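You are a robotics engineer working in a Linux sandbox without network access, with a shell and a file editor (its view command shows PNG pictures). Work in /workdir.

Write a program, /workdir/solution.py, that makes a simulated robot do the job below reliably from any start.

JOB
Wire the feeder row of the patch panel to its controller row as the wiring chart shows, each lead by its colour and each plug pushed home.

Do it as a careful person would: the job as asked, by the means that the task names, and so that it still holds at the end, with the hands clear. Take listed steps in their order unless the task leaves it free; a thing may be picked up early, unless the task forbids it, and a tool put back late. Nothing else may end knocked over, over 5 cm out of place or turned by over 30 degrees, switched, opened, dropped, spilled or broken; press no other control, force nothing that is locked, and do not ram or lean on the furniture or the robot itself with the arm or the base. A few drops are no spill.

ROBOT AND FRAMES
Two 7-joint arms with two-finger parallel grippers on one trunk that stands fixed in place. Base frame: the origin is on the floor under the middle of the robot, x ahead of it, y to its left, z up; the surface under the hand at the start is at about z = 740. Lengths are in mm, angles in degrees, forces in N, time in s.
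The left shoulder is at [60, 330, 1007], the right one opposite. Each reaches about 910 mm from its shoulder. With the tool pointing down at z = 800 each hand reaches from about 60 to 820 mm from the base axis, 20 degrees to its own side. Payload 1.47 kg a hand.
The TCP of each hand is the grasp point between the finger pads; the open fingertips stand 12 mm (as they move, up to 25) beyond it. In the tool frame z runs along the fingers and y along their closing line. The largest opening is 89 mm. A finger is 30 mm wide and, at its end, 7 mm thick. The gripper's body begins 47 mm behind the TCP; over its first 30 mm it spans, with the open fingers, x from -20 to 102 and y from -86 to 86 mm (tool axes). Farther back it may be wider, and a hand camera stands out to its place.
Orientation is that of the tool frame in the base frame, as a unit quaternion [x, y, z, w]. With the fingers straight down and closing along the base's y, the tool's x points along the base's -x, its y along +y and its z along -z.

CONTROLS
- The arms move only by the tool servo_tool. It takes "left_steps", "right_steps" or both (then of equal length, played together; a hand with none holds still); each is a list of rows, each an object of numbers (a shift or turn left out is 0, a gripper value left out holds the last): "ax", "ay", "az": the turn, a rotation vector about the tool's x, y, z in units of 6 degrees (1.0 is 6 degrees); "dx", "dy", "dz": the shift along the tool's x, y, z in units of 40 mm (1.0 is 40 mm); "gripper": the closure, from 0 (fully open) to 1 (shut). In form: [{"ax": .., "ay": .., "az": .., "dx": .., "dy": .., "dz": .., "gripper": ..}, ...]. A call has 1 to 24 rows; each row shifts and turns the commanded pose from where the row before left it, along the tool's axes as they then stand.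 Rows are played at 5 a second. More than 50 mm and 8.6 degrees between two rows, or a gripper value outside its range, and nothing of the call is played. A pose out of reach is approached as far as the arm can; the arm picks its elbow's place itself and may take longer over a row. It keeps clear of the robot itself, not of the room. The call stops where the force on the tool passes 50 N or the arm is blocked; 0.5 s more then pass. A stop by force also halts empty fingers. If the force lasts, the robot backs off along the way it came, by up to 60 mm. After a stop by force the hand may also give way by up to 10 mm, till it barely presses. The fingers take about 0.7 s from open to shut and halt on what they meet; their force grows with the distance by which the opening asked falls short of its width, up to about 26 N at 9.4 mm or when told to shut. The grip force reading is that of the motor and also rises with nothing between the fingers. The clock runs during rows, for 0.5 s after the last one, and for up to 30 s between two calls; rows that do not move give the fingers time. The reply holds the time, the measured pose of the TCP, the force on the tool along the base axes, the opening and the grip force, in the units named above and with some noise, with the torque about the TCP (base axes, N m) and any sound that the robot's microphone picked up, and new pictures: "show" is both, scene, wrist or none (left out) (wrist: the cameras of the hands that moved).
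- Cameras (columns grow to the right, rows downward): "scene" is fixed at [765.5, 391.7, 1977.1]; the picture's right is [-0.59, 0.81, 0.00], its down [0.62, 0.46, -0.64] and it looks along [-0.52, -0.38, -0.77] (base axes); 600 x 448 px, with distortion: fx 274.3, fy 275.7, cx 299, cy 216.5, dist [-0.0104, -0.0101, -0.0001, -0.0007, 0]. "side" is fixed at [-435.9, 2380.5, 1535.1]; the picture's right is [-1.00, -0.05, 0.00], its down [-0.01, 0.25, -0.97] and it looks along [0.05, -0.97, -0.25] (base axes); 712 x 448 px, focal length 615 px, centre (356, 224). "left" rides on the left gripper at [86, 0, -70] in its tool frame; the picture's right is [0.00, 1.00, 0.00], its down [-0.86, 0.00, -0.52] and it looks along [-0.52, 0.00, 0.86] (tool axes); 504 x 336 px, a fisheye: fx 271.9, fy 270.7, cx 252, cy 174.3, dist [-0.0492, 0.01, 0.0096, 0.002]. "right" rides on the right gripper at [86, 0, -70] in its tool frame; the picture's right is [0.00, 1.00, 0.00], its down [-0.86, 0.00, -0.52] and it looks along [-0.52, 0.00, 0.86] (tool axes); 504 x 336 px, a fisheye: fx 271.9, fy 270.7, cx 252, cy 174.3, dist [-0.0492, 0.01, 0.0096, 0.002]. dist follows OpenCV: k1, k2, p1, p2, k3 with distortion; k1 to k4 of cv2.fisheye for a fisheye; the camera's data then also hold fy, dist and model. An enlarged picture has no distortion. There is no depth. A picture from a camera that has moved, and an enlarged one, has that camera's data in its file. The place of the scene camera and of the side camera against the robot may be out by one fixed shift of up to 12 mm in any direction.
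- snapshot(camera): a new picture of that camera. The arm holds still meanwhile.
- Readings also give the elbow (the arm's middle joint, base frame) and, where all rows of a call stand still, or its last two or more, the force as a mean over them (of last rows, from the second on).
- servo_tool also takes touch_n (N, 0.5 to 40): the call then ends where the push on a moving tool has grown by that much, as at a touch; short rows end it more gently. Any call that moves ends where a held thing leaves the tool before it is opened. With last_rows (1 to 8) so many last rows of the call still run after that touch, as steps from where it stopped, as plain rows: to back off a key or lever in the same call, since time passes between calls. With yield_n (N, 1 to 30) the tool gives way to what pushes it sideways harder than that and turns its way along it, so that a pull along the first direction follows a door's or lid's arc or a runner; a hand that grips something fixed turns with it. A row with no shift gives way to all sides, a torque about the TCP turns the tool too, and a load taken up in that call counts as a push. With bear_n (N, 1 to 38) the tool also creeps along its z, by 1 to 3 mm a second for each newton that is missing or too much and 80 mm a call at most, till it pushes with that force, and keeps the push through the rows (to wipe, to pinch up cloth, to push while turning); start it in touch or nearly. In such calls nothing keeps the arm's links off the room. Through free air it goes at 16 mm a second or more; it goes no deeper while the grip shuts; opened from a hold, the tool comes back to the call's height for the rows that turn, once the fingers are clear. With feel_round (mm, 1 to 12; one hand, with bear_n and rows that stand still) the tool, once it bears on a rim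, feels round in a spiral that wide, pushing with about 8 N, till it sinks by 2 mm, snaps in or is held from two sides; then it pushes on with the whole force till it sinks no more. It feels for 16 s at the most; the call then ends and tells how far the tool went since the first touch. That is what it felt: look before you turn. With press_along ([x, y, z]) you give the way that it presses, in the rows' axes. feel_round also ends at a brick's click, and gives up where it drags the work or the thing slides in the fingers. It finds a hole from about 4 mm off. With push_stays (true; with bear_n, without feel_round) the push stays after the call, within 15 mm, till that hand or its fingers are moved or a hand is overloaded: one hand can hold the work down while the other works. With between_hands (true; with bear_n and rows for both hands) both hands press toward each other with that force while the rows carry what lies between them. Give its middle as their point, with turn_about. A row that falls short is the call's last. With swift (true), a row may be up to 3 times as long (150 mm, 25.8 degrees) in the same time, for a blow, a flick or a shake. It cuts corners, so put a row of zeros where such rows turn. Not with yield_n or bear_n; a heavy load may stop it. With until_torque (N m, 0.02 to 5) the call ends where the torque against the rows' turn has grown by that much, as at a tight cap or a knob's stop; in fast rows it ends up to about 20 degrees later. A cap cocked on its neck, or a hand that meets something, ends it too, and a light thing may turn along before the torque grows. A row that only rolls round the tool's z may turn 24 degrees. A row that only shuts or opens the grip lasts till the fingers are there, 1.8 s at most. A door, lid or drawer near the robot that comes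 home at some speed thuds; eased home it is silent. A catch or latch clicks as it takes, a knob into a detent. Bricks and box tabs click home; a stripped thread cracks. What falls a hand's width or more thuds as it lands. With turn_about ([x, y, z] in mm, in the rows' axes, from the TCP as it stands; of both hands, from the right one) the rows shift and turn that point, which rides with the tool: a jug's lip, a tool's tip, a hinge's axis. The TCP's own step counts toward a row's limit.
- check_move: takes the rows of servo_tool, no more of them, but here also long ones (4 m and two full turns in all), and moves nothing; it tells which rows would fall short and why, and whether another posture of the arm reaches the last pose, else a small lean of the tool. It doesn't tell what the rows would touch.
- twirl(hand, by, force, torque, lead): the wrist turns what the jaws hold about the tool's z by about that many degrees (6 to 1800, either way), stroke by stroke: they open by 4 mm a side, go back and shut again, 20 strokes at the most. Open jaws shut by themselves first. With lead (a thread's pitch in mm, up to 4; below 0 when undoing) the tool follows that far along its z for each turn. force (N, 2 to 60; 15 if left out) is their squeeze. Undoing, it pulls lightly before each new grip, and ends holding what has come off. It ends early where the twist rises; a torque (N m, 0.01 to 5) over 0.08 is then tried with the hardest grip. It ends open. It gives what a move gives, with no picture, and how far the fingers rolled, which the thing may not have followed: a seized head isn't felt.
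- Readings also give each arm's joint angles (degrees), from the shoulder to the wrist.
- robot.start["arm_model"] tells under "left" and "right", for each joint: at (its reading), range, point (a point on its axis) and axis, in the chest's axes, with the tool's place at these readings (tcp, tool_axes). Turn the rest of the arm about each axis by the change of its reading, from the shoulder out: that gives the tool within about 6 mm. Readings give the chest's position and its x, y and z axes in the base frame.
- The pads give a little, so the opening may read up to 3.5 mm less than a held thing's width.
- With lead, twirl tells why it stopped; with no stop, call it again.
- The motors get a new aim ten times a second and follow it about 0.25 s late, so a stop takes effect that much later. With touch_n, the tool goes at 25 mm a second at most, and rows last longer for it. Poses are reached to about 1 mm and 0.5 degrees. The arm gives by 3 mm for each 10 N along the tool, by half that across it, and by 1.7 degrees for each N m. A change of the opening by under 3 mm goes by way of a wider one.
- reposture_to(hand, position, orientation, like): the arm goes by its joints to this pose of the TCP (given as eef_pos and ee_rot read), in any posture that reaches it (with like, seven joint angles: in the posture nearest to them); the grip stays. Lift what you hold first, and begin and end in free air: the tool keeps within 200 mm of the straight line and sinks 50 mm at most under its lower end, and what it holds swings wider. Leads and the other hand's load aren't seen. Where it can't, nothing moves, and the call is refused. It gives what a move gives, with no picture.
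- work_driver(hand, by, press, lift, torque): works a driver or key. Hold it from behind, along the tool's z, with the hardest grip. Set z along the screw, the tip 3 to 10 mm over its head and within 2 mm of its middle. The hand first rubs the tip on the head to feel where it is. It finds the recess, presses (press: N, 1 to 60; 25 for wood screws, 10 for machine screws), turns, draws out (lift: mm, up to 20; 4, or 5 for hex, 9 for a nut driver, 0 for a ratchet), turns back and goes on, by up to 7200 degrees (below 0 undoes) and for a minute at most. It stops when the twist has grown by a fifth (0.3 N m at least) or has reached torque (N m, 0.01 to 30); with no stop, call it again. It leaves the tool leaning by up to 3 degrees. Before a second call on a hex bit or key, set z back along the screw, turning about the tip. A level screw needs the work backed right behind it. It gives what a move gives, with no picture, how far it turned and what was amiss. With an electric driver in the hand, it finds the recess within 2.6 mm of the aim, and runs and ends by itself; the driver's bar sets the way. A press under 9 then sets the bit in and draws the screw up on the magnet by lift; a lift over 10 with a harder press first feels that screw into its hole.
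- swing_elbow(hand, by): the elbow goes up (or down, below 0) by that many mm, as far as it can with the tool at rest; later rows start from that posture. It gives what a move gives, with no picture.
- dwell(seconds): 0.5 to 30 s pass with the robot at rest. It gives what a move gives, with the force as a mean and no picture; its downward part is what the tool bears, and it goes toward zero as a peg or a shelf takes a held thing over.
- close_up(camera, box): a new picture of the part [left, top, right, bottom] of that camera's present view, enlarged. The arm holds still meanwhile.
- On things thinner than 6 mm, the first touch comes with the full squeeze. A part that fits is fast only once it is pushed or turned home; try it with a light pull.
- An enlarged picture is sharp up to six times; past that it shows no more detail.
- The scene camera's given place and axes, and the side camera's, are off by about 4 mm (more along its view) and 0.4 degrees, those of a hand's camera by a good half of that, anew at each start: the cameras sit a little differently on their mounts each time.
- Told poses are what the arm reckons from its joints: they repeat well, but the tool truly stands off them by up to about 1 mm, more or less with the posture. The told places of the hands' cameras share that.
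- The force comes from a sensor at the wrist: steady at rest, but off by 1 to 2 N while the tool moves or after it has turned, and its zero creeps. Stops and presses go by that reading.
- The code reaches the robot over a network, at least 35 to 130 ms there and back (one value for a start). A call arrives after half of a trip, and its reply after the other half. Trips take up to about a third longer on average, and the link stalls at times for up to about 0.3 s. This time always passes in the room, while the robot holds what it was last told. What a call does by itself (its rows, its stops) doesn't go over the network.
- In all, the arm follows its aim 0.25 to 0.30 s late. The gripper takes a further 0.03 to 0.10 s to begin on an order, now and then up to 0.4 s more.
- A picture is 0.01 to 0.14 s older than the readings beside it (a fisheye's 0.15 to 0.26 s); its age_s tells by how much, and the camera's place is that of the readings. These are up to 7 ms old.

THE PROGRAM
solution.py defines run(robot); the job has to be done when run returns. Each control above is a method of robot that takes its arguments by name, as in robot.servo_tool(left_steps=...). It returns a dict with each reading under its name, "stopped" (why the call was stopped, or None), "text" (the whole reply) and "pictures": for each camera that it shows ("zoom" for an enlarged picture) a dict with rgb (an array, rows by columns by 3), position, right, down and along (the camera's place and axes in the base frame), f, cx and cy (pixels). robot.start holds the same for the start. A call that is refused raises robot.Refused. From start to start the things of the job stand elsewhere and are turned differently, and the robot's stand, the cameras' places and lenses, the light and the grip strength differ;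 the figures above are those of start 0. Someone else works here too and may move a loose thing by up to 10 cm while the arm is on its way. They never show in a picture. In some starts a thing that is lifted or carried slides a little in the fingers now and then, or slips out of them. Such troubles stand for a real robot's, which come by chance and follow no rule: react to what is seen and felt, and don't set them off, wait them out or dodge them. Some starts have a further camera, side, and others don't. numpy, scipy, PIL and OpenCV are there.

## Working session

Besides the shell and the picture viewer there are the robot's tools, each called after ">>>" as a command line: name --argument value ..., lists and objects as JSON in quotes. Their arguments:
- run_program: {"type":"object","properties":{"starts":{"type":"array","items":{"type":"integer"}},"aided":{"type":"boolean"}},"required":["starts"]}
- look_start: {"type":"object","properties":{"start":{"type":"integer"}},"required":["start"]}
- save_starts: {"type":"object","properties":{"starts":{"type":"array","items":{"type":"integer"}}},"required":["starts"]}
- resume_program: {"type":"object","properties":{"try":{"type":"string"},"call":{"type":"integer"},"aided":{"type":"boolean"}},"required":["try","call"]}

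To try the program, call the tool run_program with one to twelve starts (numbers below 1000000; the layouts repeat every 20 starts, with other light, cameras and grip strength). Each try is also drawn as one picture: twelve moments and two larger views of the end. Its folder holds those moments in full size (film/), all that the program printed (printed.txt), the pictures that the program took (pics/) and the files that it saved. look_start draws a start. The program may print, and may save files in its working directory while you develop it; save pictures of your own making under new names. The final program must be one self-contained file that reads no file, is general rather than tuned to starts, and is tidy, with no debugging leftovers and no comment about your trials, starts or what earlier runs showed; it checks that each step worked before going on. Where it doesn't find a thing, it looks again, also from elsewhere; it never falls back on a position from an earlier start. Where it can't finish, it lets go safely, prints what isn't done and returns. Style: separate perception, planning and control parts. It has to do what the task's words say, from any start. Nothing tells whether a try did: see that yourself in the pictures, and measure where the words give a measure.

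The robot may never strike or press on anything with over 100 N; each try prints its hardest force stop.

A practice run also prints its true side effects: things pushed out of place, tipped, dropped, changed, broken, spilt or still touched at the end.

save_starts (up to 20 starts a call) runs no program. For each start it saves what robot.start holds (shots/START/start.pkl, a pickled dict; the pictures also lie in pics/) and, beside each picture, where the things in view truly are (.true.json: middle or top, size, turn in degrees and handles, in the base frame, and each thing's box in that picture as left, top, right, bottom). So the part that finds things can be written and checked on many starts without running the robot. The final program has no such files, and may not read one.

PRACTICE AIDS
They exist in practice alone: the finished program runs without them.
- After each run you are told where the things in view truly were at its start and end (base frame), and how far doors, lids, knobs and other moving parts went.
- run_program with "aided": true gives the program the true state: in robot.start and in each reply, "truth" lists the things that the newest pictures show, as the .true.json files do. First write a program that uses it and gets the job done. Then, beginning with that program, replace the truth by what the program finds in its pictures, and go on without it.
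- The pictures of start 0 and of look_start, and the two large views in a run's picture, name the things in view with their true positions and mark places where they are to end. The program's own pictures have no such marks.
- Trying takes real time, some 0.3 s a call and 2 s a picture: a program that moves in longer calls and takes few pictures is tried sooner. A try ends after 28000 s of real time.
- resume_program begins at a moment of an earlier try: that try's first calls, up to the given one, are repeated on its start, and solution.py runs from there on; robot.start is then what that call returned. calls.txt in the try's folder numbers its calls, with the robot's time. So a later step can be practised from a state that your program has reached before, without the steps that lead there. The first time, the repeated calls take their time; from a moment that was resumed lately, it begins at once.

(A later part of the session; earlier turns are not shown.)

```bash
cd /workdir && ls src && wc -l src/*.py && cat mk.sh && cat src/h_job.py
```

```text
a_head.py
b_view.py
c_panel.py
d_colour.py
e_plug.py
e_sight.py
f_plan.py
g_control.py
h_job.py
x_catch.py
x_data1.py
x_force.py
x_force2.py
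x_lim.py
x_rock.py
x_sweep.py
x_sweep2.py
x_twist.py
y_resume.py
z_dev.py
   93 src/a_head.py
  110 src/b_view.py
  119 src/c_panel.py
   35 src/d_colour.py
  169 src/e_plug.py
  211 src/e_sight.py
  227 src/f_plan.py
  131 src/g_control.py
  511 src/h_job.py
   41 src/x_catch.py
   26 src/x_data1.py
   11 src/x_force.py
   15 src/x_force2.py
    1 src/x_lim.py
   15 src/x_rock.py
   10 src/x_sweep.py
   26 src/x_sweep2.py
   38 src/x_twist.py
   15 src/y_resume.py
   44 src/z_dev.py
 1848 total
#!/bin/bash
# mk.sh [x-file] : development build;  mk.sh final : clean build
cd /workdir
if [ "$1" = final ]; then cat src/[a-w]_*.py > solution.py; else cat src/[a-w]_*.py $1 src/z_dev.py > solution.py; fi
python3 -m pyflakes solution.py 2>/dev/null | head; python3 -c "import ast;ast.parse(open('solution.py').read())"; wc -l solution.py


# --------------------------------------------------------------------------------------
# The job
# --------------------------------------------------------------------------------------

STEPS_PER_LEAD = 40
MOST_WINDINGS = 4
HANGER_TURNS = (0, 60, 120, 30, 180, 90, 150)
SEATING_PUSH = 12.0  # N
MOST_PUSH = 23.0  # N; beyond it a plug slides in the fingers
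STIFFNESS = 2.8  # N for each mm that the arm gives
MOST_WANDER = 3.5
HOME_GAP = 0.9


def park(rig, hand):
    """Takes an empty hand up and out of the way."""
    pose = rig.pose(hand)
    if np.linalg.norm(pose.position - PARKING[hand].position) < 10:
        return
    path = [pose.shifted((980 - pose.position[2]) * UP)] if pose.position[2] < 960 else []
    rig.move({hand: path + [PARKING[hand]]}, step=45)
    rig.straighten(hand, PARKING[hand])


def look_for_panel(rig):
    for hand, place in (("left", (520, 80, 1130)), ("right", (480, -120, 1130)), ("left", (620, 150, 1160))):
        park(rig, OTHER[hand])
        rig.go({hand: Pose.placing(CAMERA_IN_TOOL, place, 0)}, step=45, settle=True, openings={hand: FULL_OPENING})
        panel = find_panel(rig.look(hand))
        if panel is not None:
            return panel
    raise Trouble("the panel was not found")


def measure_panel(rig, panel):
    """Measures the panel, and with it how both cameras sit and how they see colours."""
    views = []
    for distance in (260, 220):
        for hand in HANDS:
            park(rig, OTHER[hand])
            for yaw, pitch in ((0, 25), (0, -10), (80, 0), (-50, 10)):
                rig.move({hand: viewpoint(panel.middle, distance, SIDE[hand] * yaw, pitch)}, step=45, settle=True,
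                         openings={hand: FULL_OPENING})
                views.append((hand, rig.look(hand)))
        fitted = calibrate(views, panel)
        if fitted is not None:
            panel, mounts = fitted
            for hand, lens in rig.lenses.items():
                lens.mount = mounts[hand]
                lens.gain = white_balance([view for owner, view in views if owner == hand], panel)
            dbg('panel', panel.middle, panel.yaw, mounts)
            return panel
    raise Trouble("the sockets could not be measured")


def look_at_chart(rig, panel):
    for hand, place, pitch in (("right", (90, 0, 330), 66), ("right", (60, 0, 360), 58), ("left", (110, 0, 340), 62)):
        park(rig, OTHER[hand])
        rig.move({hand: Pose.placing(CAMERA_IN_TOOL, panel.place(place), 0, pitch)}, step=45, settle=True)
        chart = read_chart(rig.look(hand), panel)
        if chart is not None:
            dbg('chart', chart)
            return chart
    raise Trouble("the chart could not be read")


class Table:
    """Finds leads that lie about."""

    def __init__(self, rig, plan):
        self.rig, self.plan = rig, plan
        self.views = []

    def scan(self, round_number=0):
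        self.views = []
        for poses in self.plan.overviews(round_number):
            self.rig.move(poses, step=45, settle=True, openings=dict.fromkeys(HANDS, FULL_OPENING))
            self.views += [self.rig.look(hand) for hand in HANDS]

    def candidates(self, views, colour):
        found = [item for view in views for item in find_lying(view, colour, self.plan.panel, self.plan.chart)]
        return sorted(found, key=lambda item: -item[0])

    def confirm(self, hand, colour, plug, least=0.65):
        """The plug and the clutter round it as an enlarged picture shows them, or None if it is no plug."""
        view = self.rig.look_at(hand, plug.ends, 22)
        plug, support = refine_lying(view, colour, plug, self.plan.panel.level_under(plug.middle))
        dbg('confirm', plug, round(support, 2), round(clutter(view, plug, colour), 2))
        return (plug, clutter(view, plug, colour)) if support > least else None

    def inspect(self, colour, place):
        hand = "left" if place[1] > 0 else "right"
        park(self.rig, OTHER[hand])
        self.rig.move({hand: self.plan.within_reach(hand, viewpoint(place, 260, 0, 15))}, step=45, settle=True,
                      openings={hand: FULL_OPENING})
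        near = [plug for _, plug in self.candidates([self.rig.look(hand)], colour)
                if np.linalg.norm(plug.middle - place) < 220]
        return [seen for seen in (self.confirm(hand, colour, plug) for plug in near[:3]) if seen is not None]

    def find(self, colour):
        """The plugs of a lead, each with the clutter round it."""
        for round_number in range(4):
            if round_number:
                for hand in HANDS:
                    park(self.rig, hand)
                self.scan(round_number - 1)
            visited = []
            for score, plug in self.candidates(self.views, colour):
                if len(visited) < 3 and all(np.linalg.norm(plug.middle - place) > 80 for place in visited):
                    dbg('candidate', colour, round(score, 2), plug)
                    visited.append(plug.middle)
                    plugs = self.inspect(colour, plug.middle)
                    if plugs:
                        return plugs
        raise Trouble("it was not found")


class Lead:
    """Takes one lead from the table to its two sockets."""

    def __init__(self, rig, plan, table, colour, wired):
        self.rig, self.plan, self.table, self.colour, self.wired = rig, plan, table, colour, wired
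        self.grips = {}
        self.spoilt_grips = set()
        self.seated = set()
        self.tried_picks = []
        self.missed_catches = 0
        self.failed_pushes = [0, 0]
        self.windings = 0

    def wire(self):
        """Works on the lead till both plugs are home. Tells whether they are."""
        for _ in range(STEPS_PER_LEAD):
            try:
                self.next_step()
            except Trouble as trouble:
                print(f"{self.colour} lead: {trouble}")
                self.regroup()
            if len(self.seated) == 2:
                return True
        self.lay_down()
        return False

    def next_step(self):
        awkward = [hand for hand, grip in self.grips.items() if hand in self.spoilt_grips or not can_go_home(grip)]
        dbg('STEP', self.colour, self.seated, self.grips, awkward)
        if not self.grips:
            self.free_sockets()
        if self.seated:
            if self.grips and not awkward:
                self.plug_controller_end()
            else:
                self.unplug_feeder_end()
        elif not self.grips:
            self.pick_up()
        elif len(self.grips) == 1:
            self.hang()
        elif awkward:
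            self.let_hang(min(awkward, key=lambda hand: self.rig.pose(hand).position[2]))
        else:
            self.plug_feeder_end()

    def regroup(self):
        """Takes the hands that hold no plug out of the way."""
        for hand in HANDS:
            if hand not in self.grips or not self.rig.holds_plug(hand):
                self.withdraw(hand)

    def withdraw(self, hand):
        self.grips.pop(hand, None)
        if self.rig.opening(hand) < 24:
            self.rig.grip(hand, 26)
        pose = self.rig.pose(hand)
        if pose.position[2] < self.plan.panel.top + 120:
            self.rig.move({hand: pose.shifted(-70 * pose.axes[:, 2])}, step=20)
        park(self.rig, hand)

    def lay_down(self):
        """Puts whatever is held on the table behind the panel, and clears the hands."""
        if self.grips:
            paths = {hand: self.plan.way_down(self.colour, hand, grip, bool(self.seated))
                     for hand, grip in self.grips.items()}
            if not self.seated:
                self.rig.move({hand: path.pop(0) for hand, path in paths.items()}, step=20)
            self.rig.move(paths, step=5, touch_n=6)
        for hand in HANDS:
            self.withdraw(hand)

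    def close_on(self, hand, grip):
        self.rig.grip(hand, 0)
        if not self.rig.holds_plug(hand):
            raise Trouble(f"the {hand} fingers closed to {self.rig.opening(hand):.0f} mm, not on a plug")
        self.grips[hand] = grip
        self.spoilt_grips.discard(hand)

    def check_held(self):
        for hand in self.grips:
            if not self.rig.holds_plug(hand):
                raise Trouble(f"the plug slipped from the {hand} hand")

    def check_grip(self, hand, also=()):
        """Looks how the plug sits in the fingers now. Returns the picture and how well the plug shows in it."""
        self.check_held()
        pose = self.rig.pose(hand)
        view = self.rig.look_at(hand, [*self.grips[hand].in_base(pose).ends, *also])
        grip, support = refine_held(view, self.grips[hand], pose)
        dbg('held', hand, grip.middle, round(lean_of(grip), 1), 'tip', grip.tip, round(support, 2))
        if support > 0.5:
            self.grips[hand] = grip
        return view, support

    def reach_for_seated(self, hand, pose):
        back = pose.shifted(40 * heading(pose.yaw))
        self.rig.go({hand: [back.shifted(150 * UP), back.shifted(5 * UP)]}, openings={hand: 28})
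        self.rig.go({hand: pose}, step=8, settle=True)

    # Freeing the sockets

    def obstacle(self, socket):
        """The colour of a cable that lies low across a socket, or None."""
        rig, hand, seen = self.rig, self.plan.hands[CONTROLLER], []
        park(rig, OTHER[hand])
        for pose in self.plan.socket_views(socket):
            rig.move({hand: pose}, step=45, settle=True, openings={hand: FULL_OPENING})
            seen.append(cable_over(rig.look_at(hand, [socket]), socket))
            if seen[-1] is None:
                return None
        dbg('OBSTACLE', seen)
        return max(seen, key=seen.count)

    def free_sockets(self):
        """Draws the loops of wired leads off this lead's sockets, where a plug would pinch them."""
        for row in {FEEDER, CONTROLLER} - self.seated:
            socket = self.plan.socket(self.colour, row)
            while self.wired and self.windings < MOST_WINDINGS and (colour := self.obstacle(socket)) in self.wired:
                self.windings += 1
                self.wind(self.plan.winding(colour, socket))
        park(self.rig, self.plan.hands[CONTROLLER])

    def wind(self, stroke):
        """Turns a controller plug in its socket by two strokes."""
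        rig, hand = self.rig, self.plan.hands[CONTROLLER]
        self.reach_for_seated(hand, stroke[0])
        for count in range(2):
            if count:
                rig.go({hand: stroke[::-1]}, settle=True)
            rig.grip(hand, 0)
            if not rig.holds_plug(hand):
                raise Trouble("a plug that was to be turned was not gripped")
            rig.go({hand: stroke}, settle=True)
            rig.grip(hand, 26)
        self.withdraw(hand)

    # From the table to both hands

    def choose_pick(self):
        seen = self.table.find(self.colour)[:2]
        picks = [pick for (plug, mess), (partner, _) in zip(seen, seen[::-1])
                 for pick in self.plan.picks(plug, mess, partner)]
        if not picks:
            raise Trouble("it lies out of reach")
        best = min(picks, key=lambda pick: pick.cost + sum(
            0.4 + 0.2 * (pick[1:3] == old[1:3]) for old in self.tried_picks
            if np.linalg.norm(pick.plug.middle - old.plug.middle) < 12))
        dbg('pick', *best[1:], [round(p.cost, 2) for p in picks])
        self.tried_picks.append(best)
        return best

    def pick_up(self):
        rig, plan = self.rig, self.plan
        _, hand, facing, plug = self.choose_pick()
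        park(rig, OTHER[hand])
        pose = plan.over_plug(hand, facing, plug)
        rig.go({hand: [plan.within_reach(hand, pose.shifted(200 * UP)), pose.shifted(85 * UP)]}, step=45, settle=True,
               openings={hand: FULL_OPENING})
        seen = self.table.confirm(hand, self.colour, plug, 0.5)
        if seen is None:
            raise Trouble("its plug is no longer where it was seen")
        pose = plan.over_plug(hand, np.sign(seen[0].axis @ heading(pose.yaw)), seen[0])
        for _ in range(4):
            rig.go({hand: pose.shifted(24 * UP)}, step=20, openings={hand: PICK_OPENING})
            rig.move({hand: pose}, step=4, touch_n=7)
            if rig.pose(hand).position[2] < pose.position[2] + 4:
                self.close_on(hand, seen[0].in_tool(rig.pose(hand)))
                return
            rig.shove_aside(hand)
            rig.go({hand: pose.shifted(24 * UP)}, step=20)
        raise Trouble("something lies in the fingers' way")

    def hang(self):
        """Hangs the lead at the station, and takes its free plug with the other hand.

        A bowed cable can lie against that hand and keep the plug from it, so after a miss the lead is turned.
        """
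        (holder, grip), = self.grips.items()
        goal = self.plan.hanger(holder, grip, HANGER_TURNS[self.missed_catches % len(HANGER_TURNS)])
        if not self.rig.is_at(holder, goal):
            self.rig.go({holder: self.plan.way_to_station(holder, self.rig.pose(holder), goal)}, step=25)
        self.catch(OTHER[holder])

    def let_hang(self, hand):
        """Lowers the plug in this hand to the station and lets it hang from the other one, to be taken anew."""
        rig, plan, keeper = self.rig, self.plan, OTHER[hand]
        facing = facing_of(self.grips[hand])
        paths = {hand: [plan.at_station(hand, facing, 25, 25, LEAN)], keeper: [plan.hanger(keeper, self.grips[keeper])]}
        if rig.pose(hand).position[2] > rig.pose(keeper).position[2] - 100:
            for each, path in paths.items():
                path.insert(0, plan.at_station(each, facing_of(self.grips[each]), 90, 115, 15))
        rig.go(paths, step=25)
        self.check_held()
        rig.grip(hand, 50)
        del self.grips[hand]
        if facing < 0:
            rig.go({hand: [plan.at_station(hand, way, 150, 105, LEAN) for way in (-1, 1)]})
        if self.missed_catches:
            self.withdraw(hand)

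    def follow(self, hand, plug):
        """The hanging plug as enlarged pictures show it once it is still, or None if it swings out of them."""
        for _ in range(6):
            before = plug
            plug, support = refine_hanging(self.rig.look_at(hand, plug.ends, 24), self.colour, plug)
            dbg('  zoom', plug, round(support, 2))
            if support < 0.45:
                break
            if np.linalg.norm(plug.middle - before.middle) < 2.5:
                return plug
            self.rig.wait(0.6)
        return None

    def watch(self, hand):
        """The hanging plug, once it hangs still."""
        rig, plan = self.rig, self.plan
        for shift in ((0, 0, 20), (0, 0, 75), (30, 40 * SIDE[hand], 30)):
            rig.go({hand: plan.watching(hand, plan.station + shift)}, settle=True, openings={hand: FULL_OPENING})
            for _ in range(3):
                self.check_held()
                plug = find_hanging(rig.look(hand), self.colour, plan.station + shift)
                dbg('hanging', plug)
                plug = plug and self.follow(hand, plug)
                if plug:
                    return plug
                rig.wait(2)
        raise Trouble("its free plug was not seen hanging")

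    def catch(self, hand):
        rig, plan, back = self.rig, self.plan, np.array([0.0, SIDE[hand], 0.0])
        self.missed_catches += 1
        plug = self.watch(hand)
        if abs(plug.axis @ back) > 0.42:
            raise Trouble("its free plug hangs at a bad slant")
        rig.go({hand: plan.catching(hand, plug).shifted(45 * back)}, step=25, settle=True, openings={hand: 44})
        closer, support = refine_hanging(rig.look_at(hand, plug.ends, 20), self.colour, plug, 3.0)
        dbg('  near', closer, round(support, 2))
        if support > 0.5:
            plug = Plug(closer.middle, plug.axis)
        rig.go({hand: plan.catching(hand, plug)}, step=12, settle=True)
        self.close_on(hand, GOOD_GRIP)
        if self.check_grip(hand)[1] < 0.5:
            self.spoilt_grips.add(hand)
        elif can_go_home(self.grips[hand]):
            self.missed_catches = 0

    # From both hands into the sockets

    def plug_feeder_end(self):
        hand = self.plan.hands[FEEDER]
        if self.plan.panel.distance(self.rig.pose(hand).position) > 0:
            self.rig.go(self.plan.way_to_panel(self.colour, self.grips), step=30, settle=True)
        self.plug_in(FEEDER)

    def plug_controller_end(self):
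        hand = self.plan.hands[CONTROLLER]
        self.rig.go({hand: [self.plan.over_socket(self.colour, CONTROLLER, self.grips[hand], height * UP)
                            for height in (100, 60)]}, step=25, settle=True)
        self.plug_in(CONTROLLER)

    def plug_in(self, row):
        """Brushes other cables off the socket and pushes the plug home, or else draws it out again."""
        rig, plan, hand = self.rig, self.plan, self.plan.hands[row]
        socket, yaw = plan.socket(self.colour, row), plan.yaw(row)
        self.check_grip(hand)
        if not can_go_home(self.grips[hand]):
            return
        way = [plan.over_socket(self.colour, row, self.grips[hand], offset)
               for offset in plan.sweep(row, self.failed_pushes[row])]
        try:
            rig.go({hand: way}, step=13, settle=True)
            view, _ = self.check_grip(hand, [socket - 9 * heading(yaw), socket + 9 * heading(yaw)])
            self.push_home(hand, locate_socket(view, socket), yaw)
        except Trouble:
            self.draw_out(row)
            raise
        self.seated.add(row)
        self.withdraw(hand)

    def draw_out(self, row):
        """Lifts a plug that did not go home, and judges whether it has to be gripped anew."""
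        rig, hand = self.rig, self.plan.hands[row]
        self.failed_pushes[row] += 1
        self.check_held()
        pose, before = rig.pose(hand), self.grips[hand]
        rig.move({hand: pose.shifted(25 * UP)}, step=4)
        rig.move({hand: pose.shifted(110 * UP)}, step=25, settle=True)
        _, support = self.check_grip(hand)
        if self.failed_pushes[row] % 3 == 0:
            self.lay_down()
        elif support < 0.75 or np.linalg.norm(self.grips[hand].tip - before.tip) > 4:
            self.spoilt_grips.add(hand)

    def depth(self, hand):
        """How far the held plug's tip is below the panel's top."""
        return self.plan.panel.top - self.rig.pose(hand).to_base(self.grips[hand].tip)[2]

    def push_home(self, hand, hole, yaw):
        """Pushes the plug into the hole under it, till its catch is heard and its barrel is seen on the panel."""
        rig, grip, since = self.rig, self.grips[hand], len(self.rig.sounds)
        dbg('hole', hole - self.plan.panel.sockets.reshape(-1, 3)[np.linalg.norm(self.plan.panel.sockets.reshape(-1, 3) - hole, axis=1).argmin()])
        rig.go({hand: upright(grip, hole + 3 * UP, yaw)}, settle=True)
        unloaded = rig.force(hand)
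        rig.move({hand: upright(grip, hole - 8 * UP, yaw)}, step=1.5, touch_n=9)
        dbg('entered', round(self.depth(hand), 1), rig.force(hand) - unloaded, rig.pose(hand).to_base(grip.tip) - hole)
        if self.depth(hand) < 3.5:
            rig.feel_for_hole(hand)
            dbg('felt', round(self.depth(hand), 1), rig.force(hand) - unloaded, rig.pose(hand).to_base(grip.tip) - hole)
            if self.depth(hand) < 3.5:
                raise Trouble("a pin did not find its hole")
        entry = rig.pose(hand).position
        for _ in range(12):
            load, pose, caught = rig.force(hand) - unloaded, rig.pose(hand), rig.heard("snap", since)
            if caught and load[2] > SEATING_PUSH:
                gap = gap_under(rig.look_at(hand, [hole - 4 * UP, hole + 44 * UP]), hole, pose)
                dbg('gap', round(gap, 2), 1)
                if gap < HOME_GAP:
                    return
            topples = not caught and np.linalg.norm((pose.position - entry)[:2]) > MOST_WANDER
            if topples or load[2] > MOST_PUSH - 2 or self.depth(hand) > 20:
                break
            stride = min(4.0 if self.depth(hand) < 6.5 else 2.5, (MOST_PUSH - load[2]) / STIFFNESS)
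            goal = pose.shifted(0.15 * load * [1, 1, 0] - stride * UP)
            sticks = load[2] > SEATING_PUSH and self.depth(hand) < 12.5 and not caught
            rig.move({hand: [goal, *rocking(goal, hole - 5 * UP)] if sticks else goal}, step=1.5, settle=sticks)
            dbg('pushed', round(self.depth(hand), 1), rig.force(hand) - unloaded, rig.pose(hand).to_base(grip.tip) - hole, rig.sounds[since:])
        raise Trouble("a plug would not go home")

    def unplug_feeder_end(self):
        """Takes the feeder plug out again, so that the lead can be hung and its other plug taken anew."""
        rig, plan = self.rig, self.plan
        (hand, other), pose = plan.hands, plan.on_seated(self.colour, FEEDER, plan.yaw(FEEDER))
        if other in self.grips and rig.move({other: plan.waiting(self.colour, self.grips[other], 70)}, step=5, touch_n=6):
            self.withdraw(other)
        self.reach_for_seated(hand, pose)
        try:
            self.close_on(hand, GOOD_GRIP)
        except Trouble:
            if rig.opening(hand) < BARREL_RADIUS:
                self.seated.clear()
            raise
        rig.move({hand: pose.shifted(25 * UP)}, step=3)
        if not rig.holds_plug(hand):
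            raise Trouble("the feeder plug did not come out")
        self.seated.clear()
        path = [pose.shifted(140 * UP)]
        if other not in self.grips:
            path.append(path[0].shifted(130 * plan.panel.axes[0]))
        rig.go({hand: path}, step=25, settle=True)
        self.check_grip(hand)


def check_wiring(rig, plan):
    """The colours of the leads that are not seen in both their sockets, from whichever side."""
    missing = {(colour, row) for colour in plan.order for row in (FEEDER, CONTROLLER)}
    for hand, ahead, aside in (("left", 90, 60), ("right", 90, -60), ("right", 20, 0), ("left", 150, 0)):
        if missing:
            park(rig, OTHER[hand])
            pose = Pose.placing(CAMERA_IN_TOOL, plan.panel.place((ahead, aside, 330)), 0, 10)
            rig.move({hand: pose}, step=45, settle=True, openings={hand: FULL_OPENING})
            missing &= missing_plugs(rig.look(hand), plan.panel, plan.chart)
    return {colour for colour, _ in missing}


def wire_panel(rig):
    """Does the job. Returns what is left undone."""
    panel = measure_panel(rig, look_for_panel(rig))
    plan = Plan(panel, look_at_chart(rig, panel), rig.shoulders)
    table = Table(rig, plan)
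    for hand in HANDS:
        park(rig, hand)
    table.scan()
    wired = set()
    for colour in plan.order:
        if Lead(rig, plan, table, colour, wired).wire():
            wired.add(colour)
    wired -= check_wiring(rig, plan)
    return [f"the {colour} lead" for colour in plan.order if colour not in wired]


def run(robot):
    rig = Rig(robot)
    for hand in HANDS:
        if not rig.straighten(hand, PARKING[hand]):
            park(rig, hand)
    try:
        undone = wire_panel(rig)
    except Trouble as trouble:
        undone = [f"the wiring, as {trouble}"]
    for hand in HANDS:
        park(rig, hand)
    print("not done: " + ", ".join(undone) if undone else "all leads are plugged home")
```

```bash
cd /workdir && cat src/f_plan.py src/g_control.py
```

```text
# --------------------------------------------------------------------------------------
# Planning
# --------------------------------------------------------------------------------------

# A plug goes in upright between fingers that lean, so that its cable passes the gripper's body.
LEAN = 35.0
LEAN_LIMITS = (22.0, 43.0)
GOOD_GRIP = Plug(np.array([4.0, 0.0, 22.1]), np.array([np.sin(np.radians(LEAN)), 0.0, np.cos(np.radians(LEAN))]))
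PICK_OPENING = 20.0
PARKING = {hand: Pose(np.array([380.0, SIDE[hand] * 340, 1050.0]), 0.0) for hand in HANDS}

Pick = namedtuple("Pick", "cost hand facing plug")


def lean_of(grip):
    """The angle from the fingers to a held plug's pin, positive towards the camera."""
    return float(np.degrees(np.arctan2(grip.axis[0], grip.axis[2])))


def facing_of(grip):
    return 1.0 if grip.axis[0] >= 0 else -1.0


def can_go_home(grip):
    """Whether a plug held so can be pushed home with the fingers and the camera clear of the panel."""
    corner = np.array([FINGER_HALF_WIDTH, 0.0, FINGER_END])
    proud = BARREL_FACE - (corner - grip.middle) @ grip.axis
    return LEAN_LIMITS[0] <= lean_of(grip) <= LEAN_LIMITS[1] and proud >= 2 and grip.middle[2] < FINGER_END + 4


def upright(grip, tip, yaw):
    """The pose that holds a plug upright with its tip at a given place."""
    return Pose.placing(grip.tip, tip, yaw, -float(np.clip(lean_of(grip), *LEAN_LIMITS)))


def round_plug(plug, yaw, follow=1.0):
    """The pose that takes a good grip on a plug whose pin points more or less down.

    The pads right a small sideways slant by themselves; the hand follows this share of the rest.
    """
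    tilt = np.degrees(np.arcsin(plug.axis @ heading(yaw)))
    slant = np.degrees(np.arctan2(plug.axis @ heading(yaw + 90), -plug.axis[2]))
    roll = Rotation.from_rotvec(follow * (slant - np.clip(slant, -12, 12)) * heading(yaw), degrees=True)
    axes = roll.as_matrix() @ attitude(yaw, np.clip(tilt, -12, 15) - LEAN)
    return Pose.with_axes(plug.middle - axes @ GOOD_GRIP.middle, axes, yaw)


def rocking(pose, pivot):
    """Poses that rock the hand once round a point, and end in the given pose."""
    return [Pose.placing(pose.to_tool(pivot), pivot, pose.yaw, pose.pitch + pitch, pose.roll + roll)
            for pitch, roll in ((1.5, 0), (3, 0), (2, 1.5), (0, 2), (-2, 1.5), (-3, 0), (-2, -1.5), (0, -2), (0, 0))]


def viewpoint(point, distance, yaw=0.0, pitch=0.0):
    """The pose whose camera sees a point from this far, clear of the fingers."""
    return Pose.placing(CAMERA_IN_TOOL + distance * unit([-0.3, 0, 0.95]), point, yaw, pitch)


class Plan:
    """Which hand does what, and where.

    A lead is lifted by one plug and hung at a station behind the panel. The other hand takes the hanging
    plug, and then the first plug is let hang and taken anew, so that both can be plugged in.
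    """

    def __init__(self, panel, chart, shoulders):
        self.panel, self.chart, self.shoulders = panel, chart, shoulders
        feeder_hand = "right" if panel.middle[1] > 0 else "left"
        self.hands = feeder_hand, OTHER[feeder_hand]
        # At the feeder row the camera stands low over the next sockets, so those have to be empty still.
        self.order = sorted(chart.wiring, key=lambda colour: -SIDE[feeder_hand] * chart.wiring[colour][FEEDER])
        self.station = np.array([panel.middle[0] + PANEL_HALF[0] + 90, 0.0, panel.table + 85])

    def socket(self, colour, row):
        return self.panel.sockets[row, self.chart.wiring[colour][row]]

    def yaw(self, row):
        return self.panel.yaw + SIDE[self.hands[row]] * (90 if row == FEEDER else 30)

    def spare_reach(self, hand, pose):
        wrist = pose.to_base((0, 0, -247)) - self.shoulders[hand]
        return 648 - np.hypot(np.hypot(*wrist[:2]) - 76, wrist[2])

    def within_reach(self, hand, pose):
        inward = unit((self.shoulders[hand] - pose.position) * [1, 1, 0])
        nearer = [pose.shifted(by * inward) for by in range(0, 300, 10)]
        return next((each for each in nearer if self.spare_reach(hand, each) > 25), pose)

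    # Lying leads

    def overviews(self, round_number):
        """Poses of both hands from which the table is searched; each round has other ones."""
        ahead, aside = ((160, 170), (40, 270), (200, 300))[round_number % 3]
        return [{hand: self.within_reach(hand, Pose.placing(
            CAMERA_IN_TOOL, self.panel.place((ahead, SIDE[hand] * aside, 310)), 0, pitch)) for hand in HANDS}
            for pitch in (5, 38)]

    def over_plug(self, hand, facing, plug):
        """The pose that closes on a lying plug, with the fingertips just above any cable beside it.

        The fingers lean outward at the end of the arm's reach, and inward close to the shoulder.
        """
        fingertips = (*plug.middle[:2], max(self.panel.level_under(plug.middle) + 4.5, plug.middle[2] - 5))
        outward = plug.middle - self.shoulders[hand]
        yaw = unwrap(azimuth(facing * plug.axis), azimuth(outward))
        far = self.spare_reach(hand, Pose.placing((0, 0, FINGER_END), fingertips, yaw).shifted(90 * UP)) < 15
        lean = 9.0 if far else -13 * ramp(np.hypot(*outward[:2]), 255, 205)
        return Pose.placing((0, 0, FINGER_END), fingertips, yaw, *(lean * heading(azimuth(outward) - yaw)[:2]))

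    def picks(self, plug, mess, partner):
        """The ways to pick up a lying plug that has this much clutter round it; partner is the lead's other plug.

        A lead keeps its curve. If it curves to the hand's inner side, its arch ends up leaning over
        the part of the panel that is wired already; otherwise it sags over the free sockets.
        """
        curve = np.sign(np.cross(plug.axis, partner.middle - plug.middle)[2])
        ways = []
        for hand in HANDS:
            for facing in (1.0, -1.0):
                pose = self.over_plug(hand, facing, plug)
                spare = self.spare_reach(hand, pose.shifted(90 * UP))
                twist = abs(pose.yaw - azimuth(plug.middle - self.shoulders[hand]))
                camera = pose.position + 115 * heading(pose.yaw)
                if spare < 5 or twist > 160 or self.chart.clearance(camera) < -50:
                    continue
                cost = 2 * mess + 0.4 * curve * SIDE[hand] + 0.1 * (facing < 0) \
                    + 0.3 * ramp(spare, 60, 5) + 0.2 * ramp(twist, 120, 160) \
                    + max(0.0, -SIDE[hand] * plug.middle[1]) / 300 + 0.3 * ramp(self.panel.distance(camera), 30, 0)
                if self.panel.distance(plug.middle) > 0:
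                    corners = [(x, y, 0) for x in (-15, 15) for y in (-22, 22)]
                    gap = self.panel.distance(pose.to_base(corners)).min()
                    cost += 0.2 * ramp(gap, 30, 4) + 3 * ramp(gap, 4, -2)
                ways.append(Pick(cost, hand, facing, plug))
        return ways

    # The station

    def at_station(self, hand, facing, aside, height, lean, turn=0.0):
        """A pose on the hand's own side of the station, leaning away from the other hand.

        turn swings it round the station, towards where the wrist has the most room.
        """
        yaw = facing * SIDE[hand] * (90 - turn)
        position = self.station + facing * aside * heading(yaw) + height * UP
        poses = [Pose(position, yaw, -facing * lean + tip * heading(yaw)[0], -tip * heading(yaw)[1])
                 for tip in (0, 8, 16, 24)]
        return next((pose for pose in poses if self.spare_reach(hand, pose) > 35), poses[-1])

    def hanger(self, hand, grip, turn=0.0):
        """The pose from which the lead's other plug hangs at the station."""
        return self.at_station(hand, facing_of(grip), 55, 232 + 36 * ramp(abs(lean_of(grip)), 43, 80), 0, turn)

    def way_to_station(self, hand, pose, goal):
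        """The poses that lift a lead and carry it to a goal at the station, round the panel."""
        high = self.within_reach(hand, pose.shifted((goal.position[2] + 20 - pose.position[2]) * UP))
        path = [pose.shifted(90 * UP)] * int(high.position[2] - pose.position[2] > 120) + [high]
        ahead, aside, height = self.panel.local(high.position)
        if ahead < PANEL_HALF[0] + 60 and abs(aside) > PANEL_HALF[1]:
            corner = self.panel.place((PANEL_HALF[0] + 90, np.sign(aside) * max(abs(aside), 250), height))
            path.append(self.within_reach(hand, high._replace(position=corner)))
        return path + [goal]

    def watching(self, hand, point):
        """The pose from which a hand watches a hanging plug."""
        return Pose.placing(CAMERA_IN_TOOL, point + [0, SIDE[hand] * 180, 126], SIDE[hand] * 90, -LEAN)

    def catching(self, hand, plug):
        """The pose that closes on a hanging plug."""
        poses = [round_plug(plug, SIDE[hand] * 90, follow) for follow in (1.0, 0.7, 0.4, 0.0)]
        return next((pose for pose in poses if self.spare_reach(hand, pose) > 15), poses[-1])

    # The panel

    def socket_views(self, socket):
        """Poses that look down on a socket, so that only a low cable can lie across it in all their pictures."""
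        return [Pose.placing(CAMERA_IN_TOOL, socket + 290 * UP + 78 * heading(turn), 0, 12) for turn in (0, 105, -105)]

    def on_seated(self, colour, row, yaw):
        """The pose that closes on a plug in its socket."""
        return round_plug(Plug(self.socket(colour, row) + BARREL_FACE * UP, -UP), yaw)

    def winding(self, colour, socket):
        """The poses that turn a seated controller plug so that its cable curls away from a socket."""
        hand, pivot = self.hands[CONTROLLER], self.socket(colour, CONTROLLER)
        way = -np.sign(np.cross(self.socket(colour, FEEDER) - pivot, socket - pivot)[2])
        yaws = self.panel.yaw + 15 * SIDE[hand] + way * np.linspace(-30, 30, 11)
        poses = [self.on_seated(colour, CONTROLLER, yaw) for yaw in yaws]
        return [pose for pose in poses if self.spare_reach(hand, pose) > 20] or poses

    def waiting(self, colour, grip, height):
        """The pose that holds the controller plug behind the panel, near its lead's feeder socket."""
        side = SIDE[self.hands[CONTROLLER]]
        place = self.socket(colour, FEEDER) + np.array([130, side * 70, height]) @ self.panel.axes
        return upright(grip, place, side * 60)

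    def over_socket(self, colour, row, grip, offset):
        """The pose that holds a plug with its tip at this offset from its socket."""
        return upright(grip, self.socket(colour, row) + offset, self.yaw(row))

    def way_to_panel(self, colour, grips):
        """The poses that bring the feeder plug over its socket, while the other plug waits behind it."""
        first, second = self.hands
        paths = {hand: [upright(grips[hand], self.station + [0, SIDE[hand] * 80, 95], SIDE[hand] * 90)]
                 for hand in HANDS}
        paths[first] += [self.over_socket(colour, FEEDER, grips[first], height * UP) for height in (140, 60)]
        paths[second] += [self.waiting(colour, grips[second], height) for height in (140, 100)]
        return paths

    def way_down(self, colour, hand, grip, tethered):
        """The poses that set a plug down behind the panel; tethered tells that its lead's other plug is seated."""
        if tethered:
            return [self.waiting(colour, grip, height) for height in (70, 5 - PANEL_HEIGHT)]
        return [self.at_station(hand, facing_of(grip), 80, height, 0) for height in (150, -35)]

    def sweep(self, row, attempt):
        """The way of the pin's tip down to a socket, as offsets from it, that brushes other cables off the socket.

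        A slack cable is cleared by a circle. One that springs back is held off by coming in low from one side.
        """
        free, outward = heading(self.yaw(row)), (1 if row == CONTROLLER else -1) * self.panel.axes[0]
        if attempt % 5 == 0:
            circle = [12 * heading(self.yaw(row) + turn) + 3.5 * UP for turn in range(0, 361, 60)]
            return [60 * UP, 3.5 * UP, *circle, 5.5 * UP]
        start = 35 * (free, outward, free, -outward)[attempt % 5 - 1]
        return [start + 60 * UP, start + 2.5 * UP, 2.5 * UP]


# --------------------------------------------------------------------------------------
# Control
# --------------------------------------------------------------------------------------

class Rig:
    """The robot's arms and hand cameras."""

    def __init__(self, robot):
        self.robot = robot
        self.state = robot.start
        self.sounds = []
        self.lenses = {hand: Lens() for hand in HANDS}
        chest = np.array(robot.start["chest position"], float)
        self.shoulders = {hand: chest + robot.start["arm_model"][hand]["point"][0] for hand in HANDS}
        self.yaws = {hand: 0.0 for hand in HANDS}
        self.first_poses = {hand: self.pose(hand) for hand in HANDS}

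    # Readings

    def _note(self, reply):
        self.state = {**self.state, **reply}
        self.sounds += [line for line in reply["text"].splitlines() if line.startswith("heard")]
        return reply

    def heard(self, word, since):
        return any(word in line for line in self.sounds[since:])

    def pose(self, hand):
        axes = Rotation.from_quat(self.state[hand + "_ee_rot"]).as_matrix()
        return Pose.with_axes(self.state[hand + "_eef_pos"], axes, self.yaws[hand])

    def is_at(self, hand, goal):
        pose = self.pose(hand)
        return np.linalg.norm(pose.position - goal.position) < 12 and np.abs(np.subtract(pose[1:], goal[1:])).max() < 6

    def force(self, hand):
        return np.array(self.state[hand + "_wrist_force"], float)

    def opening(self, hand):
        return self.state[hand + "_opening"]

    def holds_plug(self, hand):
        return 10 < self.opening(hand) < 17

    def look(self, hand):
        return View(self._note(self.robot.snapshot(camera=hand))["pictures"][hand], self.lenses[hand])

    def look_at(self, hand, points, margin=14):
        """An enlarged picture of these points."""
        first, then, now = self.robot.start["pictures"][hand], self.first_poses[hand], self.pose(hand)
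        moved = {key: now.axes @ then.axes.T @ first[key] for key in ("right", "down", "along")}
        moved["position"] = now.to_base(then.to_tool(first["position"]))
        box = View({**first, **moved}, self.lenses[hand]).box_round(points, margin)
        return View(self._note(self.robot.close_up(camera=hand, box=box))["pictures"]["zoom"], self.lenses[hand])

    # Motion

    def play(self, rows, **options):
        steps = {hand + "_steps": hand_rows for hand, hand_rows in rows.items()}
        return self._note(self.robot.servo_tool(**steps, **options))

    def wait(self, seconds):
        self._note(self.robot.dwell(seconds=seconds))

    def grip(self, hand, opening):
        self.play({hand: [{"gripper": 1 - opening / FULL_OPENING}]})

    @staticmethod
    def _row(start, end):
        shift = start.to_tool(end.position) / 40
        turn = Rotation.from_matrix(start.axes.T @ end.axes).as_rotvec(degrees=True) / 6
        return dict(zip(("dx", "dy", "dz", "ax", "ay", "az"), map(float, (*shift, *turn))))

    def move(self, paths, step=35.0, openings=None, settle=False, **options):
        """Takes each hand through its poses, the hands in step. Returns why it stopped, or None."""
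        paths = {hand: [path] if isinstance(path, Pose) else list(path) for hand, path in paths.items()}
        tracks = {hand: [self.pose(hand)] for hand in paths}
        for goals in zip(*paths.values()):
            legs = [(tracks[hand], tracks[hand][-1], goal) for hand, goal in zip(paths, goals)]
            count = int(np.ceil(max(max(np.linalg.norm(b.position - a.position) / step,
                                        np.linalg.norm(np.subtract(b[1:], a[1:])) / 6.5, 1e-3)
                                    for _, a, b in legs)))
            for track, a, b in legs:
                track += [a.towards(b, (k + 1) / count) for k in range(count)]
        for track in tracks.values():
            track += track[-1:] * (2 if settle else 0)
        for first in range(0, len(next(iter(tracks.values()))) - 1, 24):
            parts = {hand: track[first:first + 25] for hand, track in tracks.items()}
            rows = {hand: [self._row(a, b) for a, b in zip(part, part[1:])] for hand, part in parts.items()}
            for hand, opening in (openings or {}).items():
                rows[hand][0]["gripper"] = 1 - opening / FULL_OPENING
            stopped = self.play(rows, **options)["stopped"]
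            for hand, part in parts.items():
                self.yaws[hand] = part[len(part) // 2 if stopped else -1].yaw
                self.yaws[hand] = self.pose(hand).yaw
            if stopped:
                return stopped
        return None

    def go(self, paths, **options):
        """Like move, but the hands have to arrive."""
        stopped = self.move(paths, **options)
        if stopped:
            raise Trouble(f"a move was stopped: {stopped}")
        for hand, path in paths.items():
            if not self.is_at(hand, path if isinstance(path, Pose) else path[-1]):
                raise Trouble(f"the {hand} arm fell short")

    def feel_for_hole(self, hand):
        down = [float(v) for v in -UP @ self.pose(hand).axes]
        self.play({hand: [{"dz": 0.0}] * 3}, bear_n=14, feel_round=4, press_along=down)

    def shove_aside(self, hand):
        """Opens the fingers while they bear lightly on something, which rolls it outward."""
        openings = self.opening(hand) + np.arange(4, 25, 4)
        self.play({hand: [{"gripper": float(1 - opening / FULL_OPENING)} for opening in openings]}, bear_n=3)

    def straighten(self, hand, pose):
        """Goes to a pose in free air by the joints, into a posture with the elbow up. Tells whether it could."""
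        towards = azimuth(pose.position - self.shoulders[hand])
        like = [-SIDE[hand] * towards, 0, 0, 110, 0, 80, SIDE[hand] * (pose.yaw - towards)]
        try:
            self._note(self.robot.reposture_to(
                hand=hand, position=[float(v) for v in pose.position], like=[float(v) for v in like],
                orientation=[float(v) for v in Rotation.from_matrix(pose.axes).as_quat()]))
        except self.robot.Refused:
            return False
        self.yaws[hand] = pose.yaw
        return True
```

```bash
cd /workdir && cat src/a_head.py src/b_view.py src/z_dev.py
```

```text
"""Wires the feeder row of a patch panel to its controller row as the chart shows.

Lengths are in mm and angles in degrees, in the base frame unless a name says otherwise.
"""
from collections import namedtuple

import cv2
import numpy as np
from scipy import ndimage
from scipy.optimize import least_squares, linear_sum_assignment
from scipy.spatial.transform import Rotation

HANDS = ("left", "right")
OTHER = {"left": "right", "right": "left"}
SIDE = {"left": 1.0, "right": -1.0}
UP = np.array([0.0, 0.0, 1.0])

# The panel.
TABLE_HEIGHT = 740.0
PANEL_HEIGHT = 40.0
PANEL_HALF = np.array([66.0, 166.0])
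FEEDER, CONTROLLER = 0, 1
COLUMNS = 7
SOCKET_PITCH = 45.0
ROW_GAP = 66.0
SOCKET_RADIUS = 8.5

# The hands.
FULL_OPENING = 88.8
FINGER_END = 25.0
FINGER_HALF_WIDTH = 15.0
CAMERA_IN_TOOL = np.array([86.0, 0.0, -70.0])


class Trouble(Exception):
    """A step did not work out."""


def unit(v):
    v = np.asarray(v, float)
    return v / np.linalg.norm(v, axis=-1, keepdims=True)


def heading(degrees):
    """The level unit vector with this azimuth."""
    return np.array([np.cos(np.radians(degrees)), np.sin(np.radians(degrees)), 0.0])


def azimuth(v):
    return float(np.degrees(np.arctan2(v[1], v[0])))


def unwrap(angle, near):
    return near + (angle - near + 180.0) % 360.0 - 180.0


def attitude(yaw, pitch, roll=0.0):
    """Tool axes. Yaw is the azimuth of the hand's camera, and at pitch 0 the fingers point down.

    With a positive pitch they point towards the camera's side; roll tips them to the left of it.
    """
    turn = Rotation.from_euler("ZYX", [yaw, -pitch, roll], degrees=True).as_matrix()
    return turn * [1.0, -1.0, -1.0]


class Pose(namedtuple("Pose", "position yaw pitch roll", defaults=(0.0, 0.0))):
    """A pose of the TCP; see attitude for its angles."""

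    @classmethod
    def placing(cls, tool_point, point, yaw, pitch=0.0, roll=0.0):
        """The pose that puts a point of the tool at a given place."""
        return cls(np.asarray(point, float) - attitude(yaw, pitch, roll) @ tool_point, yaw, pitch, roll)

    @classmethod
    def with_axes(cls, position, axes, near_yaw):
        yaw, pitch, roll = Rotation.from_matrix(axes * [1.0, -1.0, -1.0]).as_euler("ZYX", degrees=True)
        return cls(np.asarray(position, float), unwrap(yaw, near_yaw), -pitch, roll)

    @property
    def axes(self):
        return attitude(self.yaw, self.pitch, self.roll)

    def shifted(self, by):
        return self._replace(position=self.position + by)

    def to_base(self, tool_point):
        return self.position + np.asarray(tool_point) @ self.axes.T

    def to_tool(self, point):
        return (np.asarray(point) - self.position) @ self.axes

    def towards(self, other, share):
        return Pose(*(a + (b - a) * share for a, b in zip(self, other)))


# --------------------------------------------------------------------------------------
# Perception: cameras
# --------------------------------------------------------------------------------------

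class Lens:
    """What has been learnt about one camera: how it sits on its mount, and its colour cast."""

    def __init__(self):
        self.mount = np.zeros(6)
        self.gain = np.ones(3)


class View:
    """A picture with the camera that took it."""

    def __init__(self, picture, lens=None):
        lens = lens or Lens()
        self.picture = picture
        self.rgb = np.asarray(picture["rgb"], np.float32) * lens.gain.astype(np.float32)
        self.size = np.array(self.rgb.shape[1::-1])
        self.focal = np.array([picture["f"], picture.get("fy", picture["f"])], float)
        self.centre = np.array([picture["cx"], picture["cy"]], float)
        self.dist = picture["dist"] if picture.get("model") == "fisheye" else None
        self.remount(lens.mount)

    def remount(self, mount):
        axes = np.column_stack([self.picture[k] for k in ("right", "down", "along")]).astype(float)
        self.position = np.asarray(self.picture["position"], float) + axes @ mount[:3]
        self.axes = axes @ Rotation.from_rotvec(mount[3:], degrees=True).as_matrix()

    def _fisheye(self, angle):
        return angle * np.polyval([*self.dist[3::-1], 1.0], angle ** 2)

    def project(self, points):
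        local = (np.asarray(points, float) - self.position) @ self.axes
        flat, depth = local[..., :2], local[..., 2:]
        if self.dist is None:
            return self.centre + self.focal * flat / np.maximum(depth, 1e-3)
        radius = np.linalg.norm(flat, axis=-1, keepdims=True) + 1e-9
        return self.centre + self.focal * flat / radius * self._fisheye(np.arctan2(radius, depth))

    def ray(self, pixels):
        flat = (np.asarray(pixels, float) - self.centre) / self.focal
        radius = np.linalg.norm(flat, axis=-1, keepdims=True) + 1e-9
        angle = np.arctan(radius)
        if self.dist is not None:
            angle = radius.copy()
            for _ in range(8):
                angle = angle * radius / self._fisheye(angle)
        return np.concatenate([flat / radius * np.sin(angle), np.cos(angle)], -1) @ self.axes.T

    def on_level(self, pixels, height):
        ray = self.ray(pixels)
        return self.position + ray * (height - self.position[2]) / ray[..., 2:]

    def inside(self, pixels, margin=1.0):
        return np.all((pixels >= margin) & (pixels <= self.size - 1 - margin), axis=-1)

    def sample(self, pixels, image=None):
        """The image (the picture, if none is given) at an array of pixels with two leading axes."""
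        pixels = np.asarray(pixels, np.float32)
        return cv2.remap(self.rgb if image is None else image, pixels[..., 0], pixels[..., 1],
                         cv2.INTER_LINEAR, borderMode=cv2.BORDER_REPLICATE)

    def box_round(self, points, margin):
        """The square of the picture that shows these points, with a margin in pixels."""
        pixels = self.project(points).reshape(-1, 2)
        low, high = pixels.min(0), pixels.max(0)
        half = np.clip((high - low).max() / 2 + margin, 42, self.size[1] / 2)
        middle = np.clip((low + high) / 2, half, self.size - half)
        return [int(round(v)) for v in (*(middle - half), *(middle + half))]


class Map:
    """A picture redrawn on a plane, a pixel to a step; rows run along the first axis."""

    def __init__(self, view, middle, half, step=1.0, axes=((1, 0, 0), (0, 1, 0))):
        self.axes = np.array(axes, float) * step
        count = (2 * np.asarray(half) / step).astype(int) + 1
        self.origin = np.asarray(middle, float) - (count - 1) / 2 @ self.axes
        self.points = self.place(np.moveaxis(np.indices(count), 0, -1))
        pixels = view.project(self.points)
        self.seen = view.inside(pixels)
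        self.rgb = view.sample(pixels)

    def place(self, cells):
        return self.origin + np.asarray(cells, float) @ self.axes


def peaks(score, spacing, least, most):
    """Cells of the strongest local maxima, the best first."""
    cells = np.argwhere((score >= ndimage.maximum_filter(score, spacing)) & (score > least))
    return cells[np.argsort(-score[tuple(cells.T)])[:most]]


def ring_mean(image, inner, outer):
    radius = np.hypot(*(np.indices((2 * int(outer) + 1,) * 2) - int(outer)))
    kernel = ((radius >= inner) & (radius <= outer)).astype(np.float32)
    return cv2.filter2D(image, -1, kernel / kernel.sum())


def crest(values):
    """Where each row of values peaks, between its samples, and how high."""
    rows = np.arange(len(values))
    best = np.argmax(values[:, 1:-1], axis=1) + 1
    before, top, after = (values[rows, best + k] for k in (-1, 0, 1))
    bend = np.minimum(before - 2 * top + after, -1e-9)
    return best + np.clip(0.5 * (before - after) / bend, -1, 1), top


# ---- development only ----
import pickle, time as _time
np.set_printoptions(suppress=True, precision=2, linewidth=200)
_print = print
_log = open('dev.txt', 'w', buffering=1)
def dbg(*a): _print(*a, file=_log)
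def print(*a):
    dbg('>>', *a)
    if a[0].startswith(('not done', 'all')): _print(*a)
class Spy:
    """Wraps the robot: logs each call and records truth beside each picture."""
    def __init__(s, robot):
        s._r = robot; s.start = robot.start; s.Refused = robot.Refused; s.n = 0; s.log = []
    def __getattr__(s, name):
        f = getattr(s._r, name)
        def call(**kw):
            s.n += 1
            try: l = f(**kw)
            except s.Refused as e:
                dbg(f'  #{s.n} {name} REFUSED {e}'); raise
            if name in ('snapshot', 'close_up'):
                dbg(f"  #{s.n} {name} {kw.get('camera')} {kw.get('box', '')}")
            elif name != 'check_move':
                hs = [h for h in HANDS if h + '_steps' in kw or kw.get('hand') == h]
                opt = {k: v for k, v in kw.items() if k in ('touch_n', 'bear_n', 'feel_round', 'seconds')}
                for h in hs or [None]:
                    if h: dbg(f"  #{s.n} t={l['time']} {name[:5]} {h[0].upper()} n={len(kw.get(h + '_steps', []))} {opt or ''} p={l[h + '_eef_pos']} F={l[h + '_wrist_force']} op={l[h + '_opening']} J={[round(v) for v in l[h + '_joint angles']]}")
                    else: dbg(f"  #{s.n} t={l['time']} {name} {opt}")
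                extra = [x for x in l['text'].split('\n') if x.strip() and not x.startswith(('left_', 'right_', 'time', 'chest', 'left joints', 'right joints'))]
                if extra: dbg('      ', extra)
            s.log.append((s.n, name, {k: v for k, v in kw.items() if not k.endswith('_steps')}, {k: v for k, v in l.items() if k != 'pictures'}))
            if s.n % 20 == 0: s.dump()
            return l
        return call
    def dump(s): pickle.dump(s.log, open('log.pkl', 'wb'))
_run = run
def run(robot):
    spy = Spy(robot)
    try: _run(spy)
    except Exception:
        import traceback; dbg(traceback.format_exc()); _print('CRASH', traceback.format_exc().splitlines()[-1])
    finally: spy.dump()
```

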